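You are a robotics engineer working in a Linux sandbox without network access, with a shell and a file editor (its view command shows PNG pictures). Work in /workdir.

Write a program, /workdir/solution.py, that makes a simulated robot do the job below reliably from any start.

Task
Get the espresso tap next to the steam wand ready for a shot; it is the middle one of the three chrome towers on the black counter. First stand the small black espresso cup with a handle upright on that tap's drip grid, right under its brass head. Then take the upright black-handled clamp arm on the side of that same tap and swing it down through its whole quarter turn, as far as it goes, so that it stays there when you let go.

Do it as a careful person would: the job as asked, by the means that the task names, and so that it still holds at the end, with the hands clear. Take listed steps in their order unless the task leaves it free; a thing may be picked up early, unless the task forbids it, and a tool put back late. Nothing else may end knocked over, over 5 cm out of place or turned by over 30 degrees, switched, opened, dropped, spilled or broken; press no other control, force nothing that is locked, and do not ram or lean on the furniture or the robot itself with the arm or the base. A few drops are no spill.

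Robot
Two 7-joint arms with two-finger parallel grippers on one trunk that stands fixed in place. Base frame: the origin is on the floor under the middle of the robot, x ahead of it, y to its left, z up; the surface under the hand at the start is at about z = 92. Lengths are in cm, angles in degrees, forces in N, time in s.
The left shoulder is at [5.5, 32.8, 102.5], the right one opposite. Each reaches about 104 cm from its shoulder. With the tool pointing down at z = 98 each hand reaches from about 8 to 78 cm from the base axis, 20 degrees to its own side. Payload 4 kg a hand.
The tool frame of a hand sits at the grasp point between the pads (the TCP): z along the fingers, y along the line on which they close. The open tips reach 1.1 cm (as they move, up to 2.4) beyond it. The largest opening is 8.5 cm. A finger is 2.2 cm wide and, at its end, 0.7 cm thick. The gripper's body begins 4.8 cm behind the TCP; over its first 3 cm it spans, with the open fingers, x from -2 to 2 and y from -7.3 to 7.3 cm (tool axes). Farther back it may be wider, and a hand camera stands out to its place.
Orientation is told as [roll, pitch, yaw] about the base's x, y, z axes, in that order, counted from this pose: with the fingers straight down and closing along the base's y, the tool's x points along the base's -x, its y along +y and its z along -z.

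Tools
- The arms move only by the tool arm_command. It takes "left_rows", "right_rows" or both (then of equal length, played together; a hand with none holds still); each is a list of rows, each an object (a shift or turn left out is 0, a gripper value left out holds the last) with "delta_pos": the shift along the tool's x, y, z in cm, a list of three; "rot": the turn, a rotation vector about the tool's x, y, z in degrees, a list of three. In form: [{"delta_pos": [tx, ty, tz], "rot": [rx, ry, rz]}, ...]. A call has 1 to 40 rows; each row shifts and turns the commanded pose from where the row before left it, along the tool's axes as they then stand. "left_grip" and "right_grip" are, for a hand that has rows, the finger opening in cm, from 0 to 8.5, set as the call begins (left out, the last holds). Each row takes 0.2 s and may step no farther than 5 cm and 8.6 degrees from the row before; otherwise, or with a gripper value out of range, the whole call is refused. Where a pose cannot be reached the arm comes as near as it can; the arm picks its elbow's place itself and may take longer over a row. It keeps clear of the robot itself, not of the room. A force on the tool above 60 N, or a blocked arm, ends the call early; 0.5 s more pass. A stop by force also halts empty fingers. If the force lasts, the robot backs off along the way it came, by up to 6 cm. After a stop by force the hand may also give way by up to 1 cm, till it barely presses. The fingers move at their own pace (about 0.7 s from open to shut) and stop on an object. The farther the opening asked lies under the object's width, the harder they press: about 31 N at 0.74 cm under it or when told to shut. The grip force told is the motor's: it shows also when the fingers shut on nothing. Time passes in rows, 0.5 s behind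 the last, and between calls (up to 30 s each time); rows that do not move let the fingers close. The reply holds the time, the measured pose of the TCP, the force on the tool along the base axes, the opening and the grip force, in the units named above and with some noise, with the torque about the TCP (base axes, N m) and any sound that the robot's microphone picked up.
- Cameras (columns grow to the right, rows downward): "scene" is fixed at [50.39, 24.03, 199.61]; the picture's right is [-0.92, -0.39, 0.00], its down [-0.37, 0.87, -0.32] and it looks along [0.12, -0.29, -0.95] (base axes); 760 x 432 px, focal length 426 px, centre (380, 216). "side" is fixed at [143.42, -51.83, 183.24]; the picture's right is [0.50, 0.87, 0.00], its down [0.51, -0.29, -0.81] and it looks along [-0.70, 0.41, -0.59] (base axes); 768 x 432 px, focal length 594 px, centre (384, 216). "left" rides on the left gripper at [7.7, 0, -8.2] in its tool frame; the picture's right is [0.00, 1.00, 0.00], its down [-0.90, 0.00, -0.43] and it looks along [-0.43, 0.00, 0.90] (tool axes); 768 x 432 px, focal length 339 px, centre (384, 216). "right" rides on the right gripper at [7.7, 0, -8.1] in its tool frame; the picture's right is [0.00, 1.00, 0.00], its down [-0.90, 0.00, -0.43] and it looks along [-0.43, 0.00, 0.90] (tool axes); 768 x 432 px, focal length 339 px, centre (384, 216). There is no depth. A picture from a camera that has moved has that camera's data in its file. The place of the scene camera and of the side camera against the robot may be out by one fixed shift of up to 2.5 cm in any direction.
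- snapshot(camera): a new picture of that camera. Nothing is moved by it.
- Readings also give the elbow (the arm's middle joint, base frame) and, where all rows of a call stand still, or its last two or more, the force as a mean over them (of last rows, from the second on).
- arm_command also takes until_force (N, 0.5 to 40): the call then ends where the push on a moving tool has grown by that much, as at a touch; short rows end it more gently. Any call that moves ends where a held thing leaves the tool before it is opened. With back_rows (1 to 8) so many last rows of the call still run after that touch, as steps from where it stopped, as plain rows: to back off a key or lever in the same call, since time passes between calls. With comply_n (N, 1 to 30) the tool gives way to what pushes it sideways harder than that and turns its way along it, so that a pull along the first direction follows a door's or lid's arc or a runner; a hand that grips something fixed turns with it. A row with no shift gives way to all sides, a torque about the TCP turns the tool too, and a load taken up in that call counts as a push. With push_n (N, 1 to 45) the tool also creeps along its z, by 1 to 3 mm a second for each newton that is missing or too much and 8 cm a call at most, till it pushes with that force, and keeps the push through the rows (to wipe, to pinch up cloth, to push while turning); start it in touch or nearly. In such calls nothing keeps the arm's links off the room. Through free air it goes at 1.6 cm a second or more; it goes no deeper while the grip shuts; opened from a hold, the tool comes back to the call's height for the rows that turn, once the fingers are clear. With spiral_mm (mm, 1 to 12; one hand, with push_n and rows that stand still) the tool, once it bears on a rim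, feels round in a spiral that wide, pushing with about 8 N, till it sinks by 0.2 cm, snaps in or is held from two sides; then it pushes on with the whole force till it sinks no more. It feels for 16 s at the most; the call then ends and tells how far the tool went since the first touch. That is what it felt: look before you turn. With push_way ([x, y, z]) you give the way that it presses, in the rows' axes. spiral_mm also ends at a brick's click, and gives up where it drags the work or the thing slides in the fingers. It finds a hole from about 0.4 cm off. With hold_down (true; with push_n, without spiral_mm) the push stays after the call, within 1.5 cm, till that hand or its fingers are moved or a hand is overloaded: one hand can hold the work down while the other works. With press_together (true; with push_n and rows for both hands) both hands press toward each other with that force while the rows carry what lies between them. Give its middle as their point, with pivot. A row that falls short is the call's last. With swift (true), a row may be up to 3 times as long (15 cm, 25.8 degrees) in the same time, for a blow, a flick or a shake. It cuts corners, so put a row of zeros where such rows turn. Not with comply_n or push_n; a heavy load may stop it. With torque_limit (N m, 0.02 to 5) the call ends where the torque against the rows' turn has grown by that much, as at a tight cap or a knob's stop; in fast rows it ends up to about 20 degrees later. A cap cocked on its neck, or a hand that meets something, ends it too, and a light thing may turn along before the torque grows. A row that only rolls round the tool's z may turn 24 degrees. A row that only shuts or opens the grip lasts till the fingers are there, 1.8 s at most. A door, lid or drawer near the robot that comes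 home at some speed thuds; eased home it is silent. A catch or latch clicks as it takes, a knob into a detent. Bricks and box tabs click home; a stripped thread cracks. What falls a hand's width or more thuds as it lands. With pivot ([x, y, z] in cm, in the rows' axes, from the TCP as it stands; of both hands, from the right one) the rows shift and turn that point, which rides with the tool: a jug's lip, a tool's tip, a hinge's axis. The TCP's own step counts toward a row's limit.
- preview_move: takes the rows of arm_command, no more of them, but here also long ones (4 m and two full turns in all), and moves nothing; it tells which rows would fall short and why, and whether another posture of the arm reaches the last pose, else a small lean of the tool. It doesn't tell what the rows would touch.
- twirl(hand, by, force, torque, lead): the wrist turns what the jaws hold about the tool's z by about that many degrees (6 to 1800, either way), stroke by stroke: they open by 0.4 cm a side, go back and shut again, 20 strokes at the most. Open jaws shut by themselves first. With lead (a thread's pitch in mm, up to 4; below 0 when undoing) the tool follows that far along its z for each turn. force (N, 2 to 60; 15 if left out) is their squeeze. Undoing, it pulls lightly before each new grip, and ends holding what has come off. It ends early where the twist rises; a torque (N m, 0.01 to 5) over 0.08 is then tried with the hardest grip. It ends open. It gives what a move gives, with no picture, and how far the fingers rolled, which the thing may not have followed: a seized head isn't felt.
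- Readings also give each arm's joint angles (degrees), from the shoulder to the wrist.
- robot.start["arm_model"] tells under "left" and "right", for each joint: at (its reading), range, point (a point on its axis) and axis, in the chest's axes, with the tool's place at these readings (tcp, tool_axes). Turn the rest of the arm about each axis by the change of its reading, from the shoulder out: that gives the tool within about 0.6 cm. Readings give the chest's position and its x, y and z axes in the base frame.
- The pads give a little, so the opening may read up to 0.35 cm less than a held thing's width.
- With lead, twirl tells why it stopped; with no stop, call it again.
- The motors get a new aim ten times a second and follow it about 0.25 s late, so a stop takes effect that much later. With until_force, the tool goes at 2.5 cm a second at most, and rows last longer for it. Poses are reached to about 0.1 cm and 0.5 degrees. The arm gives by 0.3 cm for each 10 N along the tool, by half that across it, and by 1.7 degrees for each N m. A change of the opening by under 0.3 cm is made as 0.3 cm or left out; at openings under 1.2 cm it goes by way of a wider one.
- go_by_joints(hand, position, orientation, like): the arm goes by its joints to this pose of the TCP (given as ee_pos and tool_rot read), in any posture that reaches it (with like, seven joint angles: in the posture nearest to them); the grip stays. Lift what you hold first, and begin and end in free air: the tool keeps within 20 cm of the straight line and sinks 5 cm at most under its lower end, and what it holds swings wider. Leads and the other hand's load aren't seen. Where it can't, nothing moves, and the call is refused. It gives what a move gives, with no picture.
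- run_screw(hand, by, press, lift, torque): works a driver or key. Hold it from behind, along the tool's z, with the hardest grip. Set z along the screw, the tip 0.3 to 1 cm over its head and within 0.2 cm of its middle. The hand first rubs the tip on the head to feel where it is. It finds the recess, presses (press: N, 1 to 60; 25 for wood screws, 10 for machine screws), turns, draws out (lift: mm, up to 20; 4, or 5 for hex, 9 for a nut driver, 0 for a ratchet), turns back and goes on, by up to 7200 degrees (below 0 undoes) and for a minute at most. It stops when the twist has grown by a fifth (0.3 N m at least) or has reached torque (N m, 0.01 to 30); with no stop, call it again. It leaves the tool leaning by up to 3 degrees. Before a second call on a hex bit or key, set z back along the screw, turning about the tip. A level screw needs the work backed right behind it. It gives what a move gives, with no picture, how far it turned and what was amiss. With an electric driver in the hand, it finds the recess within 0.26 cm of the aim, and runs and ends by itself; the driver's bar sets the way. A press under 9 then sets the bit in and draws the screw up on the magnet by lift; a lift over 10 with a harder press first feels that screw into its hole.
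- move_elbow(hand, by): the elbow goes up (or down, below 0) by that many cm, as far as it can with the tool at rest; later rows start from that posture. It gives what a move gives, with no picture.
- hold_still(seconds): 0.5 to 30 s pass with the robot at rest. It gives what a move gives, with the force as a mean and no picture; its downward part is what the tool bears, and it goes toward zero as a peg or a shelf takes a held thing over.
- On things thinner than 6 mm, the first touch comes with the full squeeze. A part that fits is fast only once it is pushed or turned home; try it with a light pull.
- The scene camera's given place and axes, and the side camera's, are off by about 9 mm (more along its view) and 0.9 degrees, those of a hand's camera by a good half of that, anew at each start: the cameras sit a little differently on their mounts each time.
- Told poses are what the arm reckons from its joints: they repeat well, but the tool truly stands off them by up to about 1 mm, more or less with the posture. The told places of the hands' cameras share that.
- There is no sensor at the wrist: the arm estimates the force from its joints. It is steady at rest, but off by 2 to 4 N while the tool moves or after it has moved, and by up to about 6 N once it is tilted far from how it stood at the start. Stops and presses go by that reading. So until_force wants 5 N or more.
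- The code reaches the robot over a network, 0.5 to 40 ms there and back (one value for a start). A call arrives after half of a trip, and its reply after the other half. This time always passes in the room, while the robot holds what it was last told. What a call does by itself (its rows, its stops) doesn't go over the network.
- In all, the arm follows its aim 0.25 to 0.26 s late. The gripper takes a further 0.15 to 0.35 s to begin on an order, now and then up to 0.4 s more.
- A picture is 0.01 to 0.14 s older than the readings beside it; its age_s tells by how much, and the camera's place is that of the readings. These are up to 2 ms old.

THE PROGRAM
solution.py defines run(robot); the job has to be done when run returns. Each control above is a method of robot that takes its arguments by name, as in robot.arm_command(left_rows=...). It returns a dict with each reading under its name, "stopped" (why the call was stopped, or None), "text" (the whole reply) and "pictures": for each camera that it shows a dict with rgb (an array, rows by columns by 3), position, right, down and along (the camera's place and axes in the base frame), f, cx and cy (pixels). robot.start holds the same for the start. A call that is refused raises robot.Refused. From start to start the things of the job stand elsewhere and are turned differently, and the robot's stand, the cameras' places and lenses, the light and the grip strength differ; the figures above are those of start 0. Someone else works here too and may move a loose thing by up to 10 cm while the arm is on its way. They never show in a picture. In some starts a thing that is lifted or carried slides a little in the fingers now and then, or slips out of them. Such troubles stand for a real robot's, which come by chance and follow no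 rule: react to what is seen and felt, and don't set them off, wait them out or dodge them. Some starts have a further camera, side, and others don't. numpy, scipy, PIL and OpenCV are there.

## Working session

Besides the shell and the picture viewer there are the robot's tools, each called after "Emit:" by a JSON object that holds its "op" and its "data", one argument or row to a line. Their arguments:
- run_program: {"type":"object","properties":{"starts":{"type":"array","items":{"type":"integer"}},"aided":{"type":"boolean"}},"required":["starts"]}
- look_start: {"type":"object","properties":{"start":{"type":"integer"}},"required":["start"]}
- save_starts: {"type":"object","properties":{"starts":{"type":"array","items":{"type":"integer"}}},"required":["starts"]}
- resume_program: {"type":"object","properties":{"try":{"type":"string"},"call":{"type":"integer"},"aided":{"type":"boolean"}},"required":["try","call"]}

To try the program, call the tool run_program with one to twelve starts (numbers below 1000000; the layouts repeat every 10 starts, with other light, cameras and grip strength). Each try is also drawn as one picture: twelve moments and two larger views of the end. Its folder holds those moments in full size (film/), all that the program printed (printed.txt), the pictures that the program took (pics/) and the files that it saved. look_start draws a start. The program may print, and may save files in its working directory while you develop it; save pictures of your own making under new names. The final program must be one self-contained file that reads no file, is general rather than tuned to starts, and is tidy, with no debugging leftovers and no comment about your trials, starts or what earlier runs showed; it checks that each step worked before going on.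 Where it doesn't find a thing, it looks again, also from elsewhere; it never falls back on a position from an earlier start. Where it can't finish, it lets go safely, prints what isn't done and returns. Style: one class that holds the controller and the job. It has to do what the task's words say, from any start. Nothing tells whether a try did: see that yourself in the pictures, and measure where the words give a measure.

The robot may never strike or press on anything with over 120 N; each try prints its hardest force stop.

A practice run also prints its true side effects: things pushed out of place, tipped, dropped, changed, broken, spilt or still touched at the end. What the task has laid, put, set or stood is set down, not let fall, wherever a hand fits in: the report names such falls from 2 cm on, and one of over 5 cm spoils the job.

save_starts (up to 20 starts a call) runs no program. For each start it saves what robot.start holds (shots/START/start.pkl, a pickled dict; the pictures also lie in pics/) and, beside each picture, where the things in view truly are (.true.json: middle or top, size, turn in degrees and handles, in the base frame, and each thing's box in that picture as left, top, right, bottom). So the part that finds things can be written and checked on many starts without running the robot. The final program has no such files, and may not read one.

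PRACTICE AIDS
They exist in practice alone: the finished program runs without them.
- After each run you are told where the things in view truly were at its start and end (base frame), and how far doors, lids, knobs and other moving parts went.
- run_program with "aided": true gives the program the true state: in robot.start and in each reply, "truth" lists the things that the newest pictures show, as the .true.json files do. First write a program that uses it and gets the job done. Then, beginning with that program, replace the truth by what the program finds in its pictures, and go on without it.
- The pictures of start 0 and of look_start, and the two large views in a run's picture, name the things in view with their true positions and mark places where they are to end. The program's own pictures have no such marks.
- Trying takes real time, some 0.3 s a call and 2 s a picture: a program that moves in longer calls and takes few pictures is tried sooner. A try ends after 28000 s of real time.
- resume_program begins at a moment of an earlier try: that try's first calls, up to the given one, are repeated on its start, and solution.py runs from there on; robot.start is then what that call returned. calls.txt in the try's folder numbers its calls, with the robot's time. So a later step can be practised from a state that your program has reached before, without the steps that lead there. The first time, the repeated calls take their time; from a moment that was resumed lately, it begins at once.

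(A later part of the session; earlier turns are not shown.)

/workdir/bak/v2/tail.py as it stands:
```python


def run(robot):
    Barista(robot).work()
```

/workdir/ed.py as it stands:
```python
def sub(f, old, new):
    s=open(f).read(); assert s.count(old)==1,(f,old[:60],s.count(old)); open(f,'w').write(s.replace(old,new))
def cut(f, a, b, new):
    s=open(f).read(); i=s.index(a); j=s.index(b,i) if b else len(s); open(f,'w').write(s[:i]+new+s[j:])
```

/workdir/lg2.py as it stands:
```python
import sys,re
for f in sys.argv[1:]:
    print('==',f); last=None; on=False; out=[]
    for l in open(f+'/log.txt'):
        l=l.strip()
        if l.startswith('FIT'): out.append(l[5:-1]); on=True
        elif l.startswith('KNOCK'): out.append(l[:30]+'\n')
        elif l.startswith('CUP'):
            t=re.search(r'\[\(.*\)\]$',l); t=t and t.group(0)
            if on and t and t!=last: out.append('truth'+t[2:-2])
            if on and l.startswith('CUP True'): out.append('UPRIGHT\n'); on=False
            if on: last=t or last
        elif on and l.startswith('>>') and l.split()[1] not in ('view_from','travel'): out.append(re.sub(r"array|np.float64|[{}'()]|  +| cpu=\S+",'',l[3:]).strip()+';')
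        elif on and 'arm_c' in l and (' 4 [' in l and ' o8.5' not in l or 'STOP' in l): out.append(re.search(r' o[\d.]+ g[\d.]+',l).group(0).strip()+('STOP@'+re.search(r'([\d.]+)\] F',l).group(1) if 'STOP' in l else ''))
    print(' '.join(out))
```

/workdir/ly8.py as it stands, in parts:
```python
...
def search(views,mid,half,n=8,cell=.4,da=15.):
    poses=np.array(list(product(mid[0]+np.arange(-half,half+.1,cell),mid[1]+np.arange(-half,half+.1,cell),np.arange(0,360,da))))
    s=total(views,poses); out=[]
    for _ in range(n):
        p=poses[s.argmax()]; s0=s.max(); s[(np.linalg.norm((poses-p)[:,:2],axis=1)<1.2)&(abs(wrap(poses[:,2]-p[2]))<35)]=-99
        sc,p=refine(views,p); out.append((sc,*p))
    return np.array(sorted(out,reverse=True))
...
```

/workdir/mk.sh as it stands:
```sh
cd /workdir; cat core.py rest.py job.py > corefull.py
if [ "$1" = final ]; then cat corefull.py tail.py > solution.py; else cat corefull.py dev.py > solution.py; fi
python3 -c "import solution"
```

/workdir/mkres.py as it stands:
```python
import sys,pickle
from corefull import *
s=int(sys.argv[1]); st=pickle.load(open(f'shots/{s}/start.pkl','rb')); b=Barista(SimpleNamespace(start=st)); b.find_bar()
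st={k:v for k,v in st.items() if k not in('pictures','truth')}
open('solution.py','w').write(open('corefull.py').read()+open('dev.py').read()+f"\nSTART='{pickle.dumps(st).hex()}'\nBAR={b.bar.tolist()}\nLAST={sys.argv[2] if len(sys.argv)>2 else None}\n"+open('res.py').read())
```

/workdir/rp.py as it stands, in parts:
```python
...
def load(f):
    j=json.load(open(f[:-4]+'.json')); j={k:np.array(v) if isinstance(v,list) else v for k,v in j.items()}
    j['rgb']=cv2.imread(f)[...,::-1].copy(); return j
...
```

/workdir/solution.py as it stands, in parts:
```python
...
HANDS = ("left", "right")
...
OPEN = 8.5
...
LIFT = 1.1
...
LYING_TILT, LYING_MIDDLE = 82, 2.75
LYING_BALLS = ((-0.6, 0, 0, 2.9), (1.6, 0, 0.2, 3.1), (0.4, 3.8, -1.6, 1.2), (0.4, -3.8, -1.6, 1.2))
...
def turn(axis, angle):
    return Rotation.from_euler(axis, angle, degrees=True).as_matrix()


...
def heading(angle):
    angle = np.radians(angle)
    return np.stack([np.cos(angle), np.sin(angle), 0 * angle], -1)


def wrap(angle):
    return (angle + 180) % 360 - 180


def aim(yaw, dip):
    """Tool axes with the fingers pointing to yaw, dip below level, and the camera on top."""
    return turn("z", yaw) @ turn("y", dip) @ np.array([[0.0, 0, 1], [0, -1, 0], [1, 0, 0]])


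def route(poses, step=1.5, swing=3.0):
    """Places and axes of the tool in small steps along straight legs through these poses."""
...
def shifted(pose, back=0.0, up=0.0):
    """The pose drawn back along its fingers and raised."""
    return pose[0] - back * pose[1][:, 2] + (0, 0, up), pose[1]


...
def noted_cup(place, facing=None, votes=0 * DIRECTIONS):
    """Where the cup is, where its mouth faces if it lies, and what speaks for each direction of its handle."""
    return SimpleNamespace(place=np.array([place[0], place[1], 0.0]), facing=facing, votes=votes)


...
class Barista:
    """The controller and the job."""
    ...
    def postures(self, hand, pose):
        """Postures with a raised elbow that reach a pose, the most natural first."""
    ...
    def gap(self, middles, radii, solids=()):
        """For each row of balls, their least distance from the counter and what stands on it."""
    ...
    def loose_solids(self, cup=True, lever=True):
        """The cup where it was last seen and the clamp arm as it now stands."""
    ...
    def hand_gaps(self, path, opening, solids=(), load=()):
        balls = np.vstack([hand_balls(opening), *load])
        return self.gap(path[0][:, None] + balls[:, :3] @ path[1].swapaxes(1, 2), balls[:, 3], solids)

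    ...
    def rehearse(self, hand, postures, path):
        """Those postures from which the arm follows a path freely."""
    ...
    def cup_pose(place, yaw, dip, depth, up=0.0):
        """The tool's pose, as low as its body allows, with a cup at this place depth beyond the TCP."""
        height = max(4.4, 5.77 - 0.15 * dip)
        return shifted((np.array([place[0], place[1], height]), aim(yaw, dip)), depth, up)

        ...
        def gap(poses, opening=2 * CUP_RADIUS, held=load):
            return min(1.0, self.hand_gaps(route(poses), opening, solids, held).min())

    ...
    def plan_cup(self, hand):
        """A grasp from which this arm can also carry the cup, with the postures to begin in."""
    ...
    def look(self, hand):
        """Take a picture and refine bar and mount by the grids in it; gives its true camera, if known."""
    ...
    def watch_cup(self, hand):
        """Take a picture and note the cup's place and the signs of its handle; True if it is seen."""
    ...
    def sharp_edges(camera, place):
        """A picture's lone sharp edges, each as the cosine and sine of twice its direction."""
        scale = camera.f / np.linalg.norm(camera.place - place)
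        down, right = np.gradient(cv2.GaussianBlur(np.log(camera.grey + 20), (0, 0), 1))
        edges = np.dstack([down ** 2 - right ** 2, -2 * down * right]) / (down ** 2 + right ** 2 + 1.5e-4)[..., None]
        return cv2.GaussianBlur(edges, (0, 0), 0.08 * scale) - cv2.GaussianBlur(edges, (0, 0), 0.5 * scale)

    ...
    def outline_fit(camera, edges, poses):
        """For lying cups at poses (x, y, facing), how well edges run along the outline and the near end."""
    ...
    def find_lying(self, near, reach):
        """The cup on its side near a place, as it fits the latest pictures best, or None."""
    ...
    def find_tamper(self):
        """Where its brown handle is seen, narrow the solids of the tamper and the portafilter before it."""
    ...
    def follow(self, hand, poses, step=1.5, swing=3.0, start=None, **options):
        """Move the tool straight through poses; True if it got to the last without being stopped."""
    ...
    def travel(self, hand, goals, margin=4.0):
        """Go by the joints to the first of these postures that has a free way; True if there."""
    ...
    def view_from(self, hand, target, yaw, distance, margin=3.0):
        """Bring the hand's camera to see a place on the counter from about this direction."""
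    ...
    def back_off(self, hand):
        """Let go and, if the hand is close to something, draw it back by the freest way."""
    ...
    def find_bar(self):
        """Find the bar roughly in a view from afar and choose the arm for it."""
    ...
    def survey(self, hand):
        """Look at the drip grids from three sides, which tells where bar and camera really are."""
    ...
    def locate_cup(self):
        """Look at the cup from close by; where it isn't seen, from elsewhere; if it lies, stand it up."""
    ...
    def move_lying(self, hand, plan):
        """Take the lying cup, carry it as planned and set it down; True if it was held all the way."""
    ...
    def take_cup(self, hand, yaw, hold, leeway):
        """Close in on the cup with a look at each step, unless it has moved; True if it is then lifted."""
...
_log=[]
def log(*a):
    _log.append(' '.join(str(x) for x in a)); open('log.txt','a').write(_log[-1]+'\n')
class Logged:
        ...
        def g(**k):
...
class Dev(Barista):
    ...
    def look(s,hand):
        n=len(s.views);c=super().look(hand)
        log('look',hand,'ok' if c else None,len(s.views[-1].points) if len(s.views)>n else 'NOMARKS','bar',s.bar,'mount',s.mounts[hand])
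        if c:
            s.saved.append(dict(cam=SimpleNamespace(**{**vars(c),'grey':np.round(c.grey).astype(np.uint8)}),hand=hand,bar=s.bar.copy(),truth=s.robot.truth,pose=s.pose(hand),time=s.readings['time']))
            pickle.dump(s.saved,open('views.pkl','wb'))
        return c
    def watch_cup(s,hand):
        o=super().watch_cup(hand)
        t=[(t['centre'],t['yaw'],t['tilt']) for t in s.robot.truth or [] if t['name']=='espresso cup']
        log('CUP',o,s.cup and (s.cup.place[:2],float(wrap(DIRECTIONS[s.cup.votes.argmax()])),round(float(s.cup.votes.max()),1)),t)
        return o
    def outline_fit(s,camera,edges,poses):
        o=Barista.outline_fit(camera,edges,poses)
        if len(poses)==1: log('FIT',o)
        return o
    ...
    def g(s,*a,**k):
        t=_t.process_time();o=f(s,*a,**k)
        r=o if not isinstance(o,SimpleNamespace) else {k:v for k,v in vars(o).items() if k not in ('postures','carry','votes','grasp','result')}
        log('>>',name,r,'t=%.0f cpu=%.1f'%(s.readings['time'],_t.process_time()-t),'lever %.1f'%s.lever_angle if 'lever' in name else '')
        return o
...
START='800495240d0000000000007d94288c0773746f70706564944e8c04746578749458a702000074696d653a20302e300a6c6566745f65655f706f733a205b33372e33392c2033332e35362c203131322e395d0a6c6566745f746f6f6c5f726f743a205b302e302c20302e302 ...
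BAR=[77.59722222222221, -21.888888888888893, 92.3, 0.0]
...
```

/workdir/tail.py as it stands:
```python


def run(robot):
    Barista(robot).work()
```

Emit:
{"op": "resume_program", "data": {
  "try": "017_start42",
  "call": 35,
  "aided": true
}}

```text
start 42: the program ran to its end; ended at 390 s after 191 calls; force stops 0; side effects: none; picture: runs/022_start42/film.png
truly, at the start (base frame, cm): espresso cup middle [77.7, 10.8, 95.1], turned 27.0 degrees; right espresso tap drip tray top [78.0, -23.5, 92.3], turned -90.0 degrees; right espresso tap clamp lever middle [79.6, -29.7, 119.4], turned to 0.0 degrees (shut 0.0, open 85.0); portafilter middle [40.6, 30.0, 93.6], turned -90.0 degrees; hand tamper middle [58.8, 30.5, 96.5], turned 90.0 degrees; knock drawer middle [48.8, 39.4, 78.2], slid to 0.0 (shut 0.0, open 31.2); right espresso tap paddle middle [74.1, -23.5, 122.1], turned to 0.0 degrees (shut 0.0, open 50.0); portafilter middle [71.8, -23.5, 106.1], turned -90.0 degrees; left espresso tap volume dial middle [72.2, 20.5, 93.9], turned to 60.0 degrees (shut 0.0, open 120.0); right espresso tap shower head middle [78.0, -23.5, 113.4], slid to 0.0 (shut 0.0, open 2.7); steam wand middle [78.0, -43.0, 120.5], slid to 0.0 (shut 0.0, open 9.8); top bar tool drawer middle [53.5, -39.0, 73.9], slid to 0.0 (shut 0.0, open 40.6)
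truly, at the end (base frame, cm): espresso cup middle [79.1, -23.5, 95.1], turned 0.0 degrees; right espresso tap drip tray top [78.0, -23.5, 92.3], turned -90.0 degrees; right espresso tap clamp lever middle [76.1, -29.7, 117.4], turned to 85.0 degrees (shut 0.0, open 85.0); portafilter middle [71.8, -23.5, 106.1], turned -90.0 degrees; right espresso tap shower head middle [78.0, -23.5, 110.7], slid to 2.72 (shut 0.0, open 2.7); portafilter middle [40.6, 30.0, 93.6], turned -90.0 degrees; right espresso tap volume dial middle [72.2, -11.5, 93.9], turned to 60.0 degrees (shut 0.0, open 120.0); right espresso tap paddle middle [74.1, -23.5, 122.1], turned to 0.0 degrees (shut 0.0, open 50.0); steam tower stop at dial middle [72.2, -55.0, 93.9], turned to 60.0 degrees (shut 0.0, open 120.0); steam wand middle [78.0, -43.0, 120.5], slid to 0.0 (shut 0.0, open 9.8); hand tamper middle [58.8, 30.5, 96.5], turned 90.0 degrees; milk jug middle [66.5, -67.8, 97.0], turned -140.0 degrees; knock drawer middle [48.8, 39.4, 78.2], slid to 0.0 (shut 0.0, open 31.2); steam tower valve middle [91.6, -45.0, 121.0], turned to 0.0 degrees (shut 0.0, open 45.0); left espresso tap volume dial middle [72.2, 20.5, 93.9], turned to 60.0 degrees (shut 0.0, open 120.0); left espresso tap clamp lever middle [79.6, 2.3, 119.4], turned to 0.0 degrees (shut 0.0, open 85.0)
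truly, parts that move: right espresso tap clamp lever turns from 0 (shut) to 85 (open) degrees: 0 at the start, 0 to 85 on the way, 85 at the end; knock drawer slides from 0 (shut) to 312 (open) mm: 0 at the start, 0 to 0 on the way, 0 at the end; right espresso tap paddle turns from 0 (shut) to 50 (open) degrees: 0 at the start, 0 to 0 on the way, 0 at the end; left espresso tap volume dial turns from 0 (shut) to 120 (open) degrees: 60 at the start, 60 to 60 on the way, 60 at the end; right espresso tap shower head slides from 0 (shut) to 27 (open) mm: 0 at the start, 0 to 27.2 on the way, 27.2 at the end; steam wand slides from 0 (shut) to 98 (open) mm: 0 at the start, 0 to 0 on the way, 0 at the end; top bar tool drawer slides from 0 (shut) to 406 (open) mm: 0 at the start, 0 to 0 on the way, 0 at the end; right espresso tap volume dial turns from 0 (shut) to 120 (open) degrees: 60 at the start, 60 to 60 on the way, 60 at the end
Done: the cup stands under the head and the clamp arm is down.
```

```bash
cd /workdir; python3 lg2.py runs/022_start42
```

```text
== runs/022_start42
0.33 0.29 0.3 0.39 find_lying place: [-1.6 , 46.75,0.], facing: 107.5 t=178; plan_righting upright: False t=178; truth[77.4, 23.5, 94.5], 19.0, 83 0.31 0.32 0.29 0.34 0.45 find_lying place: [-1.55, 46.75,0.], facing: 106.25 t=200; o4.9 g20.3 o4.83 g18.9STOP@95.52 move_lying True t=235; truth[60.0, -2.4, 94.2], 54.0, 83 plan_righting upright: True t=235; 0.31 0.35 find_lying place: [-18.55,20.35,0.], facing: 140.0 t=250; plan_righting upright: True t=250; 0.32 0.33 0.27 find_lying place: [-18.6 ,20.35,0.], facing: 140.0 t=253; o5.89 g28.8 o5.89 g28.8STOP@95.15 move_lying True t=280; right_cup None t=280; truth[62.8, -4.6, 94.8], -31.0, 0 UPRIGHT
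```

```bash
cd /workdir; export OMP_NUM_THREADS=1 OPENBLAS_NUM_THREADS=1; grep -n " 23[2-6]\.[0-9] s" runs/022_start42/calls.txt; cat > exp3.py <<'E'

def run(robot):
    L=Logged(robot); now=robot.start
    L.start=pickle.loads(bytes.fromhex(START))
    b=Dev(L); b.bar=np.array(BAR); b.hand=hand=HANDS[int(b.bar[1]<14)]; b.readings=now
    b.cup=lying=noted_cup((-18.6,20.3),140); b.survey(hand); b.find_tamper()
    rng=np.random.default_rng(SEED)
    def truth(): return [(t['centre'],t['yaw'],t['tilt']) for t in L.truth or [] if t['name']=='espresso cup']
    b.misses=[]
    for trial in range(30):
        b.view_from(hand,lying.place,rng.uniform(-10,40),15); 
        if b.watch_cup(hand): log('RES upright'); return
        found=b.find_lying(lying.place,6)
        if found is None: log('RES lost',truth()); return
        log('RES   err',(found.place-lying.place)[:2],'%.0f'%wrap(found.facing-lying.facing),truth()); b.cup=lying=found
        for _ in range(500):
            k,off,dip,short=rng.integers(4),rng.choice([0,16,-16,32,-32,40,-40]),rng.choice([35,28,22,15,50,10]),rng.choice([0,1.2,2])
            yaw=wrap(lying.facing+off+90*k)
            if abs(yaw)>70: continue
            height=max(3.3,5.6-0.15*dip)
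            grasp=shifted((lying.place+(0,0,height)-short*heading(yaw),aim(yaw,dip)),1)
            spot,facing=(-22,22),rng.uniform(-30,60)
            goal=shifted(((*spot,height)-short*heading(facing),aim(facing,dip)),1)
            carry=[shifted(grasp,up=1.1),shifted(goal,up=1.6)]; path=route([shifted(grasp,8,1),grasp]+carry+[goal,shifted(goal,8,1)])
            if b.hand_gaps(path,OPEN).min()<0.3: continue
            st=b.rehearse(hand,b.postures(hand,shifted(grasp,8,1)),path)
            if len(st) and b.travel(hand,st): break
        b.misses=[]; n=len(_log)
        ok=b.move_lying(hand,SimpleNamespace(grasp=grasp,carry=carry))
        import re
        log('RES k',k,'off',off,'dip',dip,'short',short,ok,[re.search(r' o[\d.]+ g[\d.]+',l).group(0)+('S%.1f'%(float(re.search(r'([\d.]+)\] F',l).group(1))-92.3-grasp[0][2]) if 'STOP' in l else '') for l in _log[n:] if 'arm_c' in l and ('STOP' in l or ' 4 [' in l and ' o8.5' not in l)])
        b.watch_cup(hand)
        lying=noted_cup(spot,lying.facing+facing-yaw) if ok else lying
E
python3 mkres.py 42; python3 - <<'E'
s=open('solution.py').read(); open('solution.py','w').write(s+'\nSEED=1\n'+open('exp3.py').read())
E
python3 -c "import solution"
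```

```text
120:120 232.4 s arm_command
121:121 234.7 s arm_command
122:122 234.7 s snapshot
```

Emit:
{"op": "resume_program", "data": {
  "try": "022_start42",
  "call": 121,
  "aided": true
}}

```text
start 42: the program ran to its end; ended at 1027 s after 260 calls; force stops 0; side effects: hand tamper tipped; bar cup small tipped; hand tamper was pushed out of place; picture: runs/023_start42/film.png
truly, at the start (base frame, cm): espresso cup middle [77.7, 10.8, 95.1], turned 27.0 degrees; right espresso tap drip tray top [78.0, -23.5, 92.3], turned -90.0 degrees; right espresso tap clamp lever middle [79.6, -29.7, 119.4], turned to 0.0 degrees (shut 0.0, open 85.0); portafilter middle [40.6, 30.0, 93.6], turned -90.0 degrees; hand tamper middle [58.8, 30.5, 96.5], turned 90.0 degrees; knock drawer middle [48.8, 39.4, 78.2], slid to 0.0 (shut 0.0, open 31.2); right espresso tap paddle middle [74.1, -23.5, 122.1], turned to 0.0 degrees (shut 0.0, open 50.0); portafilter middle [71.8, -23.5, 106.1], turned -90.0 degrees; left espresso tap volume dial middle [72.2, 20.5, 93.9], turned to 60.0 degrees (shut 0.0, open 120.0); right espresso tap shower head middle [78.0, -23.5, 113.4], slid to 0.0 (shut 0.0, open 2.7); steam wand middle [78.0, -43.0, 120.5], slid to 0.0 (shut 0.0, open 9.8); top bar tool drawer middle [53.5, -39.0, 73.9], slid to 0.0 (shut 0.0, open 40.6)
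truly, at the end (base frame, cm): espresso cup middle [85.1, 33.7, 94.2], turned -55.0 degrees; right espresso tap drip tray top [78.0, -23.5, 92.3], turned -90.0 degrees; right espresso tap clamp lever middle [79.6, -29.7, 119.4], turned to 0.0 degrees (shut 0.0, open 85.0); left espresso tap volume dial middle [72.2, 20.5, 93.9], turned to 60.0 degrees (shut 0.0, open 120.0); hand tamper middle [79.9, 40.8, 94.3], turned 163.0 degrees; portafilter middle [41.4, 29.6, 93.6], turned -71.0 degrees; left espresso tap shower head middle [78.0, 8.5, 113.4], slid to 0.0 (shut 0.0, open 2.7); left espresso tap paddle middle [74.1, 8.5, 122.1], turned to 0.0 degrees (shut 0.0, open 50.0); framed notice middle [94.7, 45.6, 102.3], turned 84.0 degrees; left espresso tap clamp lever middle [79.6, 2.3, 119.4], turned to 0.0 degrees (shut 0.0, open 85.0); knock drawer middle [48.8, 39.4, 78.2], slid to 0.0 (shut 0.0, open 31.2); right espresso tap volume dial middle [72.2, -11.5, 93.9], turned to 60.0 degrees (shut 0.0, open 120.0)
truly, parts that move: right espresso tap clamp lever turns from 0 (shut) to 85 (open) degrees: 0 at the start, 0 to 0 on the way, 0 at the end; knock drawer slides from 0 (shut) to 312 (open) mm: 0 at the start, 0 to 0 on the way, 0 at the end; right espresso tap paddle turns from 0 (shut) to 50 (open) degrees: 0 at the start, 0 to 0 on the way, 0 at the end; left espresso tap volume dial turns from 0 (shut) to 120 (open) degrees: 60 at the start, 60 to 60 on the way, 60 at the end; right espresso tap shower head slides from 0 (shut) to 27 (open) mm: 0 at the start, 0 to 0 on the way, 0 at the end; steam wand slides from 0 (shut) to 98 (open) mm: 0 at the start, 0 to 0 on the way, 0 at the end; top bar tool drawer slides from 0 (shut) to 406 (open) mm: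 0 at the start, 0 to 0 on the way, 0 at the end; left espresso tap shower head slides from 0 (shut) to 27 (open) mm: 0 at the start, 0 to 0 on the way, 0 at the end
REFUSED go_by_joints
```

```bash
cd /workdir; grep RES runs/023_start42/log.txt | sed 's/RES //' | paste - - | cut -c1-200
```

```text
  err [-3.15  2.55] 161 [([75.2, 29.6, 94.2], 26.0, 83)]	k 0 off 40 dip 35 short 0.0 False [' o2.51 g0.1']
  err [ 0.75 -3.6 ] -49 [([75.2, 29.6, 94.2], 26.0, 83)]	k 2 off -40 dip 35 short 2.0 False [' o2.51 g0.1']
  err [-1.5  4.5] 78 [([75.2, 29.6, 94.2], 26.0, 83)]	k 1 off 0 dip 22 short 1.2 False [' o2.47 g0.0']
  err [ 4.1 -3. ] 100 [([75.2, 29.6, 94.2], 26.0, 83)]	k 3 off 16 dip 22 short 2.0 False [' o2.47 g0.0', ' o8.47 g0.0']
  err [-3.3   2.25] -131 [([75.2, 29.6, 94.2], 26.0, 83)]	k 1 off 0 dip 28 short 2.0 False [' o2.43 g0.0']
  err [-2.9   5.65] 94 [([75.2, 29.6, 94.2], 26.0, 83)]	k 3 off 40 dip 10 short 2.0 False [' o2.55 g0.0']
  err [1.35 4.25] -96 [([75.2, 29.6, 94.2], 26.0, 83)]	k 1 off -40 dip 50 short 1.2 False [' o2.51 g0.2']
  err [5.2 5.2] -10 [([75.2, 29.6, 94.2], 26.0, 83)]	k 1 off 40 dip 50 short 2.0 False [' o2.43 g0.0']
  err [-2.15  4.3 ] 149 [([75.2, 29.6, 94.2], 26.0, 83)]	k 0 off -16 dip 50 short 0.0 False [' o2.51 g0.1', ' o8.47 g0.0']
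  err [-2.25  4.85] -104 [([75.2, 29.6, 94.2], 26.0, 83)]	k 1 off 0 dip 35 short 1.2 False [' o2.47 g0.0', ' o8.47 g0.0']
  err [5.7  0.85] 76 [([75.2, 29.6, 94.2], 26.0, 83)]	k 0 off 0 dip 15 short 2.0 False [' o2.51 g0.0']
  err [4.1 6.2] -65 [([75.2, 29.6, 94.2], 26.0, 83)]	k 0 off 0 dip 10 short 1.2 False [' o8.51 g0.1S2.2']
  err [ 2.75 -2.6 ] -70 [([75.2, 29.6, 94.2], 26.0, 83)]	k 0 off -16 dip 22 short 0.0 False [' o2.58 g0.2']
  err [4.45 0.1 ] -161 [([75.2, 29.6, 94.2], 26.0, 83)]	k 0 off 32 dip 28 short 1.2 False [' o2.47 g0.1', ' o8.51 g0.0S0.0']
  err [3.5  1.35] -15 [([77.4, 29.7, 94.2], 7.0, 83)]	k 1 off 40 dip 10 short 1.2 False [' o8.51 g0.0S1.1']
  err [-1.  -0.1] -10 [([77.4, 29.7, 94.2], 7.0, 83)]	k 3 off 16 dip 50 short 2.0 False []
  err [ 1.   -0.05] 4 [([77.4, 29.7, 94.2], 7.0, 83)]	k 3 off -16 dip 22 short 1.2 False []
  err [0. 0.] 0 [([77.4, 29.7, 94.2], 7.0, 83)]	k 0 off -40 dip 22 short 1.2 False [' o8.51 g0.1S4.4']
  err [-1.05  0.  ] -2 [([77.4, 29.7, 94.2], 7.0, 83)]	k 0 off 0 dip 10 short 1.2 False []
  err [0.95 0.  ] 4 [([77.4, 29.7, 94.2], 7.0, 83)]	k 0 off 0 dip 15 short 0.0 False []
  err [-0.05  0.  ] 0 [([77.4, 29.7, 94.2], 7.0, 83)]	k 3 off 40 dip 35 short 2.0 False [' o2.47 g0.0']
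  err [1.7  1.45] -20 [([78.7, 30.7, 94.2], -17.0, 83)]	k 0 off 16 dip 15 short 2.0 False []
  err [-0.1  -0.05] -1 [([78.7, 30.7, 94.2], -17.0, 83)]	k 1 off 16 dip 50 short 2.0 False [' o2.51 g0.0']
  err [2.35 1.45] -28 [([80.6, 32.1, 94.2], -43.0, 83)]	k 2 off 32 dip 15 short 1.2 False [' o2.51 g0.0']
  err [2.25 0.9 ] -8 [([82.8, 32.7, 94.2], -51.0, 83)]	k 3 off 0 dip 15 short 1.2 False []
  err [-0.05  0.  ] 0 [([82.8, 32.7, 94.2], -51.0, 83)]	k 1 off -40 dip 10 short 2.0 False []
  err [-0.1  0. ] 0 [([82.8, 32.7, 94.2], -51.0, 83)]	k 0 off -40 dip 15 short 1.2 False []
  err [0.05 0.  ] 1 [([82.8, 32.7, 94.2], -51.0, 83)]	k 1 off -16 dip 28 short 1.2 False []
  err [-0.05  0.  ] -2 [([82.8, 32.7, 94.2], -51.0, 83)]	k 0 off 0 dip 28 short 2.0 False [' o3.88 g28.4', ' o2.47 g0.0S0.9', ' o8.47 g0.1']
  err [2.5 1. ] -2 [([85.1, 33.7, 94.2], -55.0, 83)]	k 2 off -40 dip 15 short 2.0 False []
```

```bash
cd /workdir; head -3 runs/022_start42/calls.txt; wc -l runs/022_start42/calls.txt runs/023_start42/calls.txt; python3 lg2.py runs/023_start42 | grep -o "\(\(-\?[0-9.]\+ *\)\+\) find_lying place: [^t]*" | cut -c1-110 | head -32
```

```text
1 3.5 s go_by_joints
2 6.4 s go_by_joints
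3 8.6 s go_by_joints
  226 runs/022_start42/calls.txt
  380 runs/023_start42/calls.txt
  606 total
0.32 find_lying place: [-21.75,22.85,0.], facing: 301.25 
83 0.29 0.33 find_lying place: [-21.,19.25,0.], facing: 252.5 
0.23 0.15 find_lying place: [-22.5 ,23.75,0.], facing: 330.0 
0.14 0.22 find_lying place: [-18.4 ,20.75,0.], facing: 70.0 
0.1 0.29 find_lying place: [-21.7,23. ,0. ], facing: 298.75 
0.33 0.3 find_lying place: [-24.6 ,28.65,0.], facing: 32.5 
0.14 0.28 find_lying place: [-23.25,32.9 ,0.], facing: 296.25 
0.22 0.25 find_lying place: [-18.05,38.1 ,0.], facing: 286.25 
0.17 0.22 find_lying place: [-20.2,42.4,0. ], facing: 75.0 
0.15 0.25 find_lying place: [-22.45,47.25,0.], facing: 331.25 
0.3 0.25 find_lying place: [-16.75,48.1 ,0.], facing: 47.5 
0.18 0.21 find_lying place: [-12.65,54.3 ,0.], facing: 342.5 
0.42 0.42 find_lying place: [-9.9, 51.7,0. ], facing: 272.5 
0.17 0.3 find_lying place: [-5.45, 51.8 ,0.], facing: 111.25 
83 0.35 0.31 find_lying place: [-1.95, 53.15,0.], facing: 96.25 
0.38 0.35 find_lying place: [-2.95, 53.05,0.], facing: 86.25 
0.43 0.4 find_lying place: [-1.95, 53.,0.], facing: 90.0 
0.4 0.43 find_lying place: [-1.95, 53.,0.], facing: 90.0 
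0.43 0.4 find_lying place: [-3., 53.,0.], facing: 87.5 
0.45 0.44 find_lying place: [-2.05, 53.,0.], facing: 91.25 
0.45 0.44 find_lying place: [-2.1, 53. ,0. ], facing: 91.25 
83 0.33 0.43 find_lying place: [-0.4 , 54.45,0.], facing: 71.25 
0.4 0.4 find_lying place: [-0.5, 54.4,0. ], facing: 70.0 
83 0.44 0.43 find_lying place: [ 1.85, 55.85,0.], facing: 42.5 
83 0.34 0.35 find_lying place: [ 4.1 , 56.75,0.], facing: 35.0 
0.36 0.37 find_lying place: [ 4.05, 56.75,0.], facing: 35.0 
0.41 0.39 find_lying place: [ 3.95, 56.75,0.], facing: 35.0 
0.4 0.39 find_lying place: [ 4., 56.75,0.], facing: 36.25 
0.38 0.4 find_lying place: [ 3.95, 56.75,0.], facing: 33.75 
83 0.35 0.37 find_lying place: [ 6.45, 57.75,0.], facing: 31.25 
```

```bash
cd /workdir; export OMP_NUM_THREADS=1 OPENBLAS_NUM_THREADS=1; cat ly6.py | head -30; python3 - <<'E'
import pickle,numpy as np
from types import SimpleNamespace
np.set_printoptions(precision=1,suppress=True,linewidth=170)
for r in ('021_start54','022_start42'):
    V=pickle.load(open(f'runs/{r}/views.pkl','rb'))
    print(r,[(i,round(v['time'])) for i,v in enumerate(V)])
E
```

```text
from ly5 import *
WALL=np.array(CUP_WALL)
RING=heading(np.linspace(0,360,17))
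def edges(cam,eps=0.012):
    r,c=np.gradient(cv2.GaussianBlur(np.log(cam.grey+20),(0,0),1.0))
    return (np.dstack([r*r-c*c,-2*r*c])/(r*r+c*c+eps**2)[...,None]).astype(np.float32)
def curves(cam,poses):
    axes=Rotation.from_euler('yz',poses[:,:1:-1],degrees=True).as_matrix()
    middle=np.c_[poses[:,:2],np.full(len(poses),LYING_MIDDLE)]
    local=np.concatenate([r*RING+(0,0,h-CUP_HEIGHT/2) for h,r in WALL])
    px=project(cam,middle[:,None]+local@axes.swapaxes(1,2)).astype(np.float32)-0.5
    hull=np.take_along_axis(px,(RING[:,:2].astype(np.float32)@px.swapaxes(1,2)).argmax(2)[...,None],1)
    ahead=((cam.place-middle)*axes[...,2]).sum(1)
    end=np.where((ahead>0)[:,None,None],px[:,-17:],px[:,:17])
    return hull,end,abs(ahead)>CUP_HEIGHT/2,cam.f/np.linalg.norm(cam.place-middle,axis=1)
def fit(cam,field,poses,bias=0.0):
    hull,end,seen,scale=curves(cam,poses); out=0
    for c,w in ((hull,1),(end,seen*END)):
        st=np.diff(c,axis=1); x,y=st[...,0],st[...,1]; L=np.hypot(x,y)+1e-6
        g=sum(cv2.remap(field,(c[:,:-1]+k*st).clip(-9,9999),None,cv2.INTER_LINEAR) for k in (0.17,0.5,0.83))/3
        out=out+w*((g[...,0]*(x*x-y*y)+g[...,1]*2*x*y)/L-bias*L).sum(1)
    return out/scale
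END=0.6
def total(views,poses):
    return np.concatenate([sum(fit(c,f,poses[i:i+20000]) for c,f in views) for i in range(0,len(poses),20000)])/len(views)
def blurred(views,cm,mid=(0,35,0)): return [(c,cv2.GaussianBlur(f,(0,0),max(.5,cm*c.f/np.linalg.norm(c.place-mid)))) for c,f in views]
OFF=np.array(list(product((0,-1,1),repeat=4)))*(1,1,20.,20.)
def refine(views,p):
    for cm,steps in ((.2,(.3,.3,.15)),(.08,(.15,.15,.08))):
        v=blurred(views,cm)
021_start54 [(0, 73), (1, 92), (2, 108), (3, 114), (4, 119), (5, 130), (6, 139), (7, 144), (8, 149), (9, 152), (10, 165), (11, 170), (12, 173), (13, 202), (14, 234), (15, 244), (16, 253), (17, 267), (18, 284), (19, 289), (20, 294), (21, 299), (22, 302), (23, 315), (24, 320), (25, 323), (26, 354), (27, 386), (28, 393), (29, 396), (30, 400), (31, 433), (32, 454), (33, 480), (34, 484)]
022_start42 [(0, 66), (1, 75), (2, 91), (3, 104), (4, 109), (5, 122), (6, 130), (7, 138), (8, 142), (9, 152), (10, 157), (11, 160), (12, 170), (13, 175), (14, 178), (15, 200), (16, 235), (17, 250), (18, 253), (19, 290), (20, 292), (21, 296), (22, 300), (23, 311), (24, 312), (25, 350), (26, 363), (27, 386), (28, 390)]
```

```bash
cd /workdir; export OMP_NUM_THREADS=1 OPENBLAS_NUM_THREADS=1; cat > exp4.py <<'E'

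import re,zlib
def run(robot):
    L=Logged(robot); b=Dev(L); b.find_bar(); hand=b.hand; b.survey(hand); b.locate_cup(); b.find_tamper()
    rng=np.random.default_rng(zlib.crc32(robot.start['pictures']['left']['rgb'].tobytes()))
    def truth():
        t=[t for t in L.truth or [] if t['name']=='espresso cup']
        return t and t[0]
    # bring it to the front, upright
    for _ in range(4):
        if b.cup.place[0]<-16: break
        plan=b.plan_cup(hand); plan.carry=plan.carry[:2]+[b.cup_pose((-21,24),plan.yaw,*plan.hold,LIFT)]
        if b.travel(hand,plan.postures) and b.take_cup(hand,plan.yaw,plan.hold,1.0): b.follow(hand,plan.carry,0.5,until_force=10)
        b.back_off(hand); b.watch_cup(hand) or b.locate_cup()
    h=truth()['yaw']
    for yaw,end in sorted(product(range(-70,75,5),range(-60,61,20)),key=lambda a:abs(a[0])):
        if not(abs(wrap(h-yaw))<58 or abs(wrap(h-yaw))>150): continue
        grasp=shifted((b.cup.place+(0,0,2.9),aim(yaw,30)),1); goal=shifted((np.array([-22,22,3.4]),aim(end,112)),1)
        carry=[shifted(grasp,up=3.5),shifted(goal,up=3)]; path=route([shifted(grasp,8,1),grasp]+carry+[goal,shifted(goal,8,1)])
        st=b.rehearse(hand,b.postures(hand,shifted(grasp,8,1)),path)
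        if b.hand_gaps(path,OPEN).min()>0.3 and len(st) and b.travel(hand,st): break
    else: return log('RES no lay')
    b.move_lying(hand,SimpleNamespace(grasp=grasp,carry=carry)); lying=noted_cup((-22,22),end); groups=[]
    for trial in range(TRIALS):
        b.cup=lying; aimed=lying.place+heading(rng.uniform(0,360))*rng.uniform(0,7); n=len(b.saved); t=None
        for yaw in (25,0,55,-25):
            if b.view_from(hand,aimed,yaw,15): b.look(hand); t=truth() or t
        if not t or t['tilt']<60: return log('RES not lying',t)
        facing=min((t['yaw']+90,t['yaw']-90),key=lambda f:abs(wrap(f-lying.facing)))
        true=noted_cup(np.array(t['centre'])-b.bar[:3]-1.1*heading(t['yaw']),facing)
        groups.append((list(range(n,len(b.saved))),aimed,true.place,facing)); pickle.dump(groups,open('groups.pkl','wb'))
        log('RES   off',np.round(true.place-lying.place,1)[:2],'%.0f'%wrap(facing-lying.facing),'at',np.round(true.place[:2],1)); b.cup=lying=true
        solids=b.loose_solids(cup=False); parts=[(lying.place+(0,0,LYING_MIDDLE)+turn('z',lying.facing)@p[:3],p[3]) for p in LYING_BALLS]
        for _ in range(1500):
            k,off,dip,short=rng.integers(4),rng.choice([0,16,-16,32,-32,40,-40]),rng.choice([35,28,22,15,50,10]),rng.choice([0,1.2,2])
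            yaw=wrap(lying.facing+off+90*k)
            if abs(yaw)>70: continue
            height=max(3.3,5.6-0.15*dip)
            grasp=shifted((lying.place+(0,0,height)-short*heading(yaw),aim(yaw,dip)),1)
            spot,facing=((rng.uniform(-26,-14),rng.uniform(17,30)) if lying.place[0]>-11 else (rng.uniform(-10,0),rng.uniform(22,37))),rng.uniform(-20,45)
            goal=shifted(((*spot,height)-short*heading(facing),aim(facing,dip)),1)
            carry=[shifted(grasp,up=1.1),shifted(goal,up=1.6)]; path=route([shifted(grasp,8,1),grasp]+carry+[goal,shifted(goal,8,1)])
            load=[(*(p-grasp[0])@grasp[1],r+1.5) for p,r in parts]
            if b.hand_gaps(path,OPEN,solids).min()<0.4 or b.gap(np.array([[(*spot,9)]]),0)[0]<0: continue
            if b.hand_gaps(route([shifted(p,up=1.5) for p in carry]),6.5,solids,load).min()<0.1: continue
            st=b.rehearse(hand,b.postures(hand,shifted(grasp,8,1)),path)
            if len(st) and b.travel(hand,st): break
        else: return log('RES no plan')
        n=len(_log)
        ok=b.move_lying(hand,SimpleNamespace(grasp=grasp,carry=carry))
        log('RES k',k,'off',off,'dip',dip,'short',short,ok,*[re.search(r' o[\d.]+ g[\d.]+',l).group(0)+(' S%.1f'%(float(re.search(r'([\d.]+)\] F',l).group(1))-92.3-grasp[0][2]) if 'STOP' in l else '') for l in _log[n:] if 'arm_c' in l and ('STOP' in l or ' 4 [' in l and ' o8.' not in l)])
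        lying=noted_cup(spot,lying.facing+facing-yaw) if ok else lying
E
sh mk.sh; (echo; echo TRIALS=16; cat exp4.py) >> solution.py; python3 -c "import solution"
```

```text
(no output)
```

Emit:
{"op": "run_program", "data": {
  "starts": [0,3],
  "aided": true
}}

```text
start 0: the program ran to its end; ended at 239 s after 114 calls; force stops 0; side effects: bar cup small tipped; picture: runs/024_start0/film.png
truly, at the start (base frame, cm): espresso cup middle [73.1, 28.4, 95.1], turned -107.0 degrees; right espresso tap drip tray top [73.0, -8.5, 92.3], turned -90.0 degrees; right espresso tap clamp lever middle [74.6, -14.7, 119.4], turned to 0.0 degrees (shut 0.0, open 85.0); portafilter middle [46.2, 45.0, 93.6], turned -90.0 degrees; hand tamper middle [64.4, 45.5, 96.5], turned 90.0 degrees; left espresso tap paddle middle [69.1, 23.5, 122.1], turned to 0.0 degrees (shut 0.0, open 50.0); espresso grinder hopper gate middle [54.1, 62.0, 124.0], slid to 0.0 (shut 0.0, open 3.0); milk jug middle [61.5, -52.8, 97.0], turned -140.0 degrees; left espresso tap volume dial middle [67.2, 35.5, 93.9], turned to 60.0 degrees (shut 0.0, open 120.0); steam tower stop at dial middle [67.2, -40.0, 93.9], turned to 60.0 degrees (shut 0.0, open 120.0); steam wand middle [73.0, -28.0, 120.5], slid to 0.0 (shut 0.0, open 9.8); left espresso tap shower head middle [73.0, 23.5, 113.4], slid to 0.0 (shut 0.0, open 2.7); left espresso tap clamp lever middle [74.6, 17.3, 119.4], turned to 0.0 degrees (shut 0.0, open 85.0); right espresso tap paddle middle [69.1, -8.5, 122.1], turned to 0.0 degrees (shut 0.0, open 50.0); portafilter middle [66.8, -8.5, 106.1], turned -90.0 degrees; right espresso tap shower head middle [73.0, -8.5, 113.4], slid to 0.0 (shut 0.0, open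 2.7)
truly, at the end (base frame, cm): espresso cup middle [65.1, 6.7, 96.2], turned -14.0 degrees; right espresso tap drip tray top [73.0, -8.5, 92.3], turned -90.0 degrees; right espresso tap clamp lever middle [74.6, -14.7, 119.4], turned to 0.0 degrees (shut 0.0, open 85.0); right espresso tap volume dial middle [67.2, 3.5, 93.9], turned to 60.0 degrees (shut 0.0, open 120.0); portafilter middle [46.2, 45.0, 93.6], turned -90.0 degrees; left espresso tap shower head middle [73.0, 23.5, 113.4], slid to 0.0 (shut 0.0, open 2.7); portafilter middle [66.8, -8.5, 106.1], turned -90.0 degrees; left espresso tap paddle middle [69.1, 23.5, 122.1], turned to 0.0 degrees (shut 0.0, open 50.0); left espresso tap clamp lever middle [74.6, 17.3, 119.4], turned to 0.0 degrees (shut 0.0, open 85.0); left espresso tap volume dial middle [67.2, 35.5, 93.9], turned to 60.0 degrees (shut 0.0, open 120.0); right espresso tap shower head middle [73.0, -8.5, 113.4], slid to 0.0 (shut 0.0, open 2.7); right espresso tap paddle middle [69.1, -8.5, 122.1], turned to 0.0 degrees (shut 0.0, open 50.0); hand tamper middle [64.4, 45.5, 96.5], turned 90.0 degrees; espresso grinder hopper gate middle [54.1, 62.0, 124.0], slid to 0.0 (shut 0.0, open 3.0)
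truly, parts that move: right espresso tap clamp lever turns from 0 (shut) to 85 (open) degrees: 0 at the start, 0 to 0 on the way, 0 at the end; left espresso tap paddle turns from 0 (shut) to 50 (open) degrees: 0 at the start, 0 to 0 on the way, 0 at the end; espresso grinder hopper gate slides from 0 (shut) to 30 (open) mm: 0 at the start, 0 to 0 on the way, 0 at the end; left espresso tap volume dial turns from 0 (shut) to 120 (open) degrees: 60 at the start, 60 to 60 on the way, 60 at the end; steam tower stop at dial turns from 0 (shut) to 120 (open) degrees: 60 at the start, 60 to 60 on the way, 60 at the end; steam wand slides from 0 (shut) to 98 (open) mm: 0 at the start, 0 to 0 on the way, 0 at the end; left espresso tap shower head slides from 0 (shut) to 27 (open) mm: 0 at the start, 0 to 0 on the way, 0 at the end; left espresso tap clamp lever turns from 0 (shut) to 85 (open) degrees: 0 at the start, 0 to 0 on the way, 0 at the end

start 3: the program ran to its end; ended at 89 s after 46 calls; force stops 0; side effects: none; picture: runs/024_start3/film.png
truly, at the start (base frame, cm): espresso cup middle [74.2, 43.8, 95.1], turned 74.0 degrees; right espresso tap drip tray top [78.0, 6.5, 92.3], turned -90.0 degrees; right espresso tap clamp lever middle [79.6, 0.3, 119.4], turned to 0.0 degrees (shut 0.0, open 85.0); milk jug middle [66.5, -37.8, 97.0], turned -140.0 degrees; left espresso tap paddle middle [74.1, 38.5, 122.1], turned to 0.0 degrees (shut 0.0, open 50.0); steam tower stop at dial middle [72.2, -25.0, 93.9], turned to 60.0 degrees (shut 0.0, open 120.0); left espresso tap shower head middle [78.0, 38.5, 113.4], slid to 0.0 (shut 0.0, open 2.7); steam wand cloth middle [65.5, -56.6, 92.5], its own corners [[72.6, -48.8, 92.3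], [72.2, -49.0, 92.9], [72.1, -64.1, 92.8], [72.4, -63.9, 92.3]], 57% lying open; espresso grinder double dose key middle [50.6, 73.5, 111.5], slid to -0.0 (shut 0.0, open 0.4); right espresso tap volume dial middle [72.2, 18.5, 93.9], turned to 60.0 degrees (shut 0.0, open 120.0); left espresso tap clamp lever middle [79.6, 32.3, 119.4], turned to 0.0 degrees (shut 0.0, open 85.0); left espresso tap volume dial middle [72.2, 50.5, 93.9], turned to 60.0 degrees (shut 0.0, open 120.0)
truly, at the end (base frame, cm): espresso cup middle [57.6, 31.4, 94.8], turned 77.0 degrees; right espresso tap drip tray top [78.0, 6.5, 92.3], turned -90.0 degrees; right espresso tap clamp lever middle [79.6, 0.3, 119.4], turned to 0.0 degrees (shut 0.0, open 85.0); right espresso tap volume dial middle [72.2, 18.5, 93.9], turned to 60.0 degrees (shut 0.0, open 120.0); portafilter middle [71.8, 6.5, 106.1], turned -90.0 degrees; left espresso tap shower head middle [78.0, 38.5, 113.4], slid to 0.0 (shut 0.0, open 2.7); right espresso tap shower head middle [78.0, 6.5, 113.4], slid to 0.0 (shut 0.0, open 2.7); left espresso tap paddle middle [74.1, 38.5, 122.1], turned to 0.0 degrees (shut 0.0, open 50.0); left espresso tap volume dial middle [72.2, 50.5, 93.9], turned to 60.0 degrees (shut 0.0, open 120.0); right espresso tap paddle middle [74.1, 6.5, 122.1], turned to 0.0 degrees (shut 0.0, open 50.0); left espresso tap clamp lever middle [79.6, 32.3, 119.4], turned to 0.0 degrees (shut 0.0, open 85.0); espresso grinder double dose key middle [50.6, 73.5, 111.5], slid to -0.0 (shut 0.0, open 0.4); top bar tool drawer middle [53.5, -9.0, 73.9], slid to 0.0 (shut 0.0, open 40.6)
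truly, parts that move: right espresso tap clamp lever turns from 0 (shut) to 85 (open) degrees: 0 at the start, 0 to 0 on the way, 0 at the end; left espresso tap paddle turns from 0 (shut) to 50 (open) degrees: 0 at the start, 0 to 0 on the way, 0 at the end; steam tower stop at dial turns from 0 (shut) to 120 (open) degrees: 60 at the start, 60 to 60 on the way, 60 at the end; left espresso tap shower head slides from 0 (shut) to 27 (open) mm: 0 at the start, 0 to 0 on the way, 0 at the end; espresso grinder double dose key slides from 0 (shut) to 4 (open) mm: -0 at the start, -0 to -0 on the way, -0 at the end; right espresso tap volume dial turns from 0 (shut) to 120 (open) degrees: 60 at the start, 60 to 60 on the way, 60 at the end; left espresso tap clamp lever turns from 0 (shut) to 85 (open) degrees: 0 at the start, 0 to 0 on the way, 0 at the end; left espresso tap volume dial turns from 0 (shut) to 120 (open) degrees: 60 at the start, 60 to 60 on the way, 60 at the end
```

```bash
cd /workdir; for r in runs/024_*; do echo $r; grep RES $r/log.txt | sed 's/RES //' | sed 1d | paste - - | cut -c1-200; done
```

```text
runs/024_start0
k 1 off 32 dip 22 short 1.2 True  o5.21 g30.6  o5.21 g30.8 S0.3	  off [ 0.9 -0.5] 2 at [-3.5 33.1]
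k 1 off 16 dip 10 short 0.0 False  o2.59 g0.3 S0.0	  off [ -3.1 -13.6] -39 at [-6.6 19.5]
k 1 off 32 dip 22 short 1.2 False  o2.48 g0.0	  off [-2.1 -4.3] 14 at [-8.7 15.3]
no plan	
runs/024_start3
```

```bash
cd /workdir; export OMP_NUM_THREADS=1 OPENBLAS_NUM_THREADS=1; python3 - <<'E'
from ed import *
sub('exp4.py',"spot,facing=((rng.uniform(-26,-14),rng.uniform(17,30)) if lying.place[0]>-11 else (rng.uniform(-10,0),rng.uniform(22,37))),rng.uniform(-20,45)","spot,facing=(rng.uniform(-26,-21),rng.uniform(20,28)),rng.uniform(-30,50)")
sub('exp4.py',"        facing=min((t['yaw']+90,t['yaw']-90),key=lambda f:abs(wrap(f-lying.facing)))\n","        cams=[v['cam'] for v in b.saved[n:]]; P=np.array(t['centre'])-b.bar[:3]-1.1*heading(t['yaw'])\n        facing=max((t['yaw']+90,t['yaw']-90),key=lambda f:sum(Barista.outline_fit(c,b.sharp_edges(SimpleNamespace(**{**vars(c),'grey':c.grey.astype(np.float32)}),P),np.array([[P[0]+i,P[1]+j,f] for i,j in product(np.linspace(-.4,.4,5),repeat=2)])) for c in cams).max()+0.3*(abs(wrap(f-lying.facing))<45))\n")
sub('exp4.py',"        for _ in range(1500):\n            k,off,dip,short=rng.integers(4),","        for tr in range(1500):\n            k,off,dip,short=rng.integers(4),")
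sub('exp4.py',"            if abs(yaw)>70: continue\n","            if abs(yaw)>70 or (k%2 and trial<TRIALS//3 and tr<500): continue\n")
sub('exp4.py',"load=[(*(p-grasp[0])@grasp[1],r+1.5) for p,r in parts]","load=[(*(p-grasp[0])@grasp[1],r+0.8) for p,r in parts]")
E
sh mk.sh; (echo; echo TRIALS=24; cat exp4.py) >> solution.py; python3 -c "import solution"
```

```text
(no output)
```

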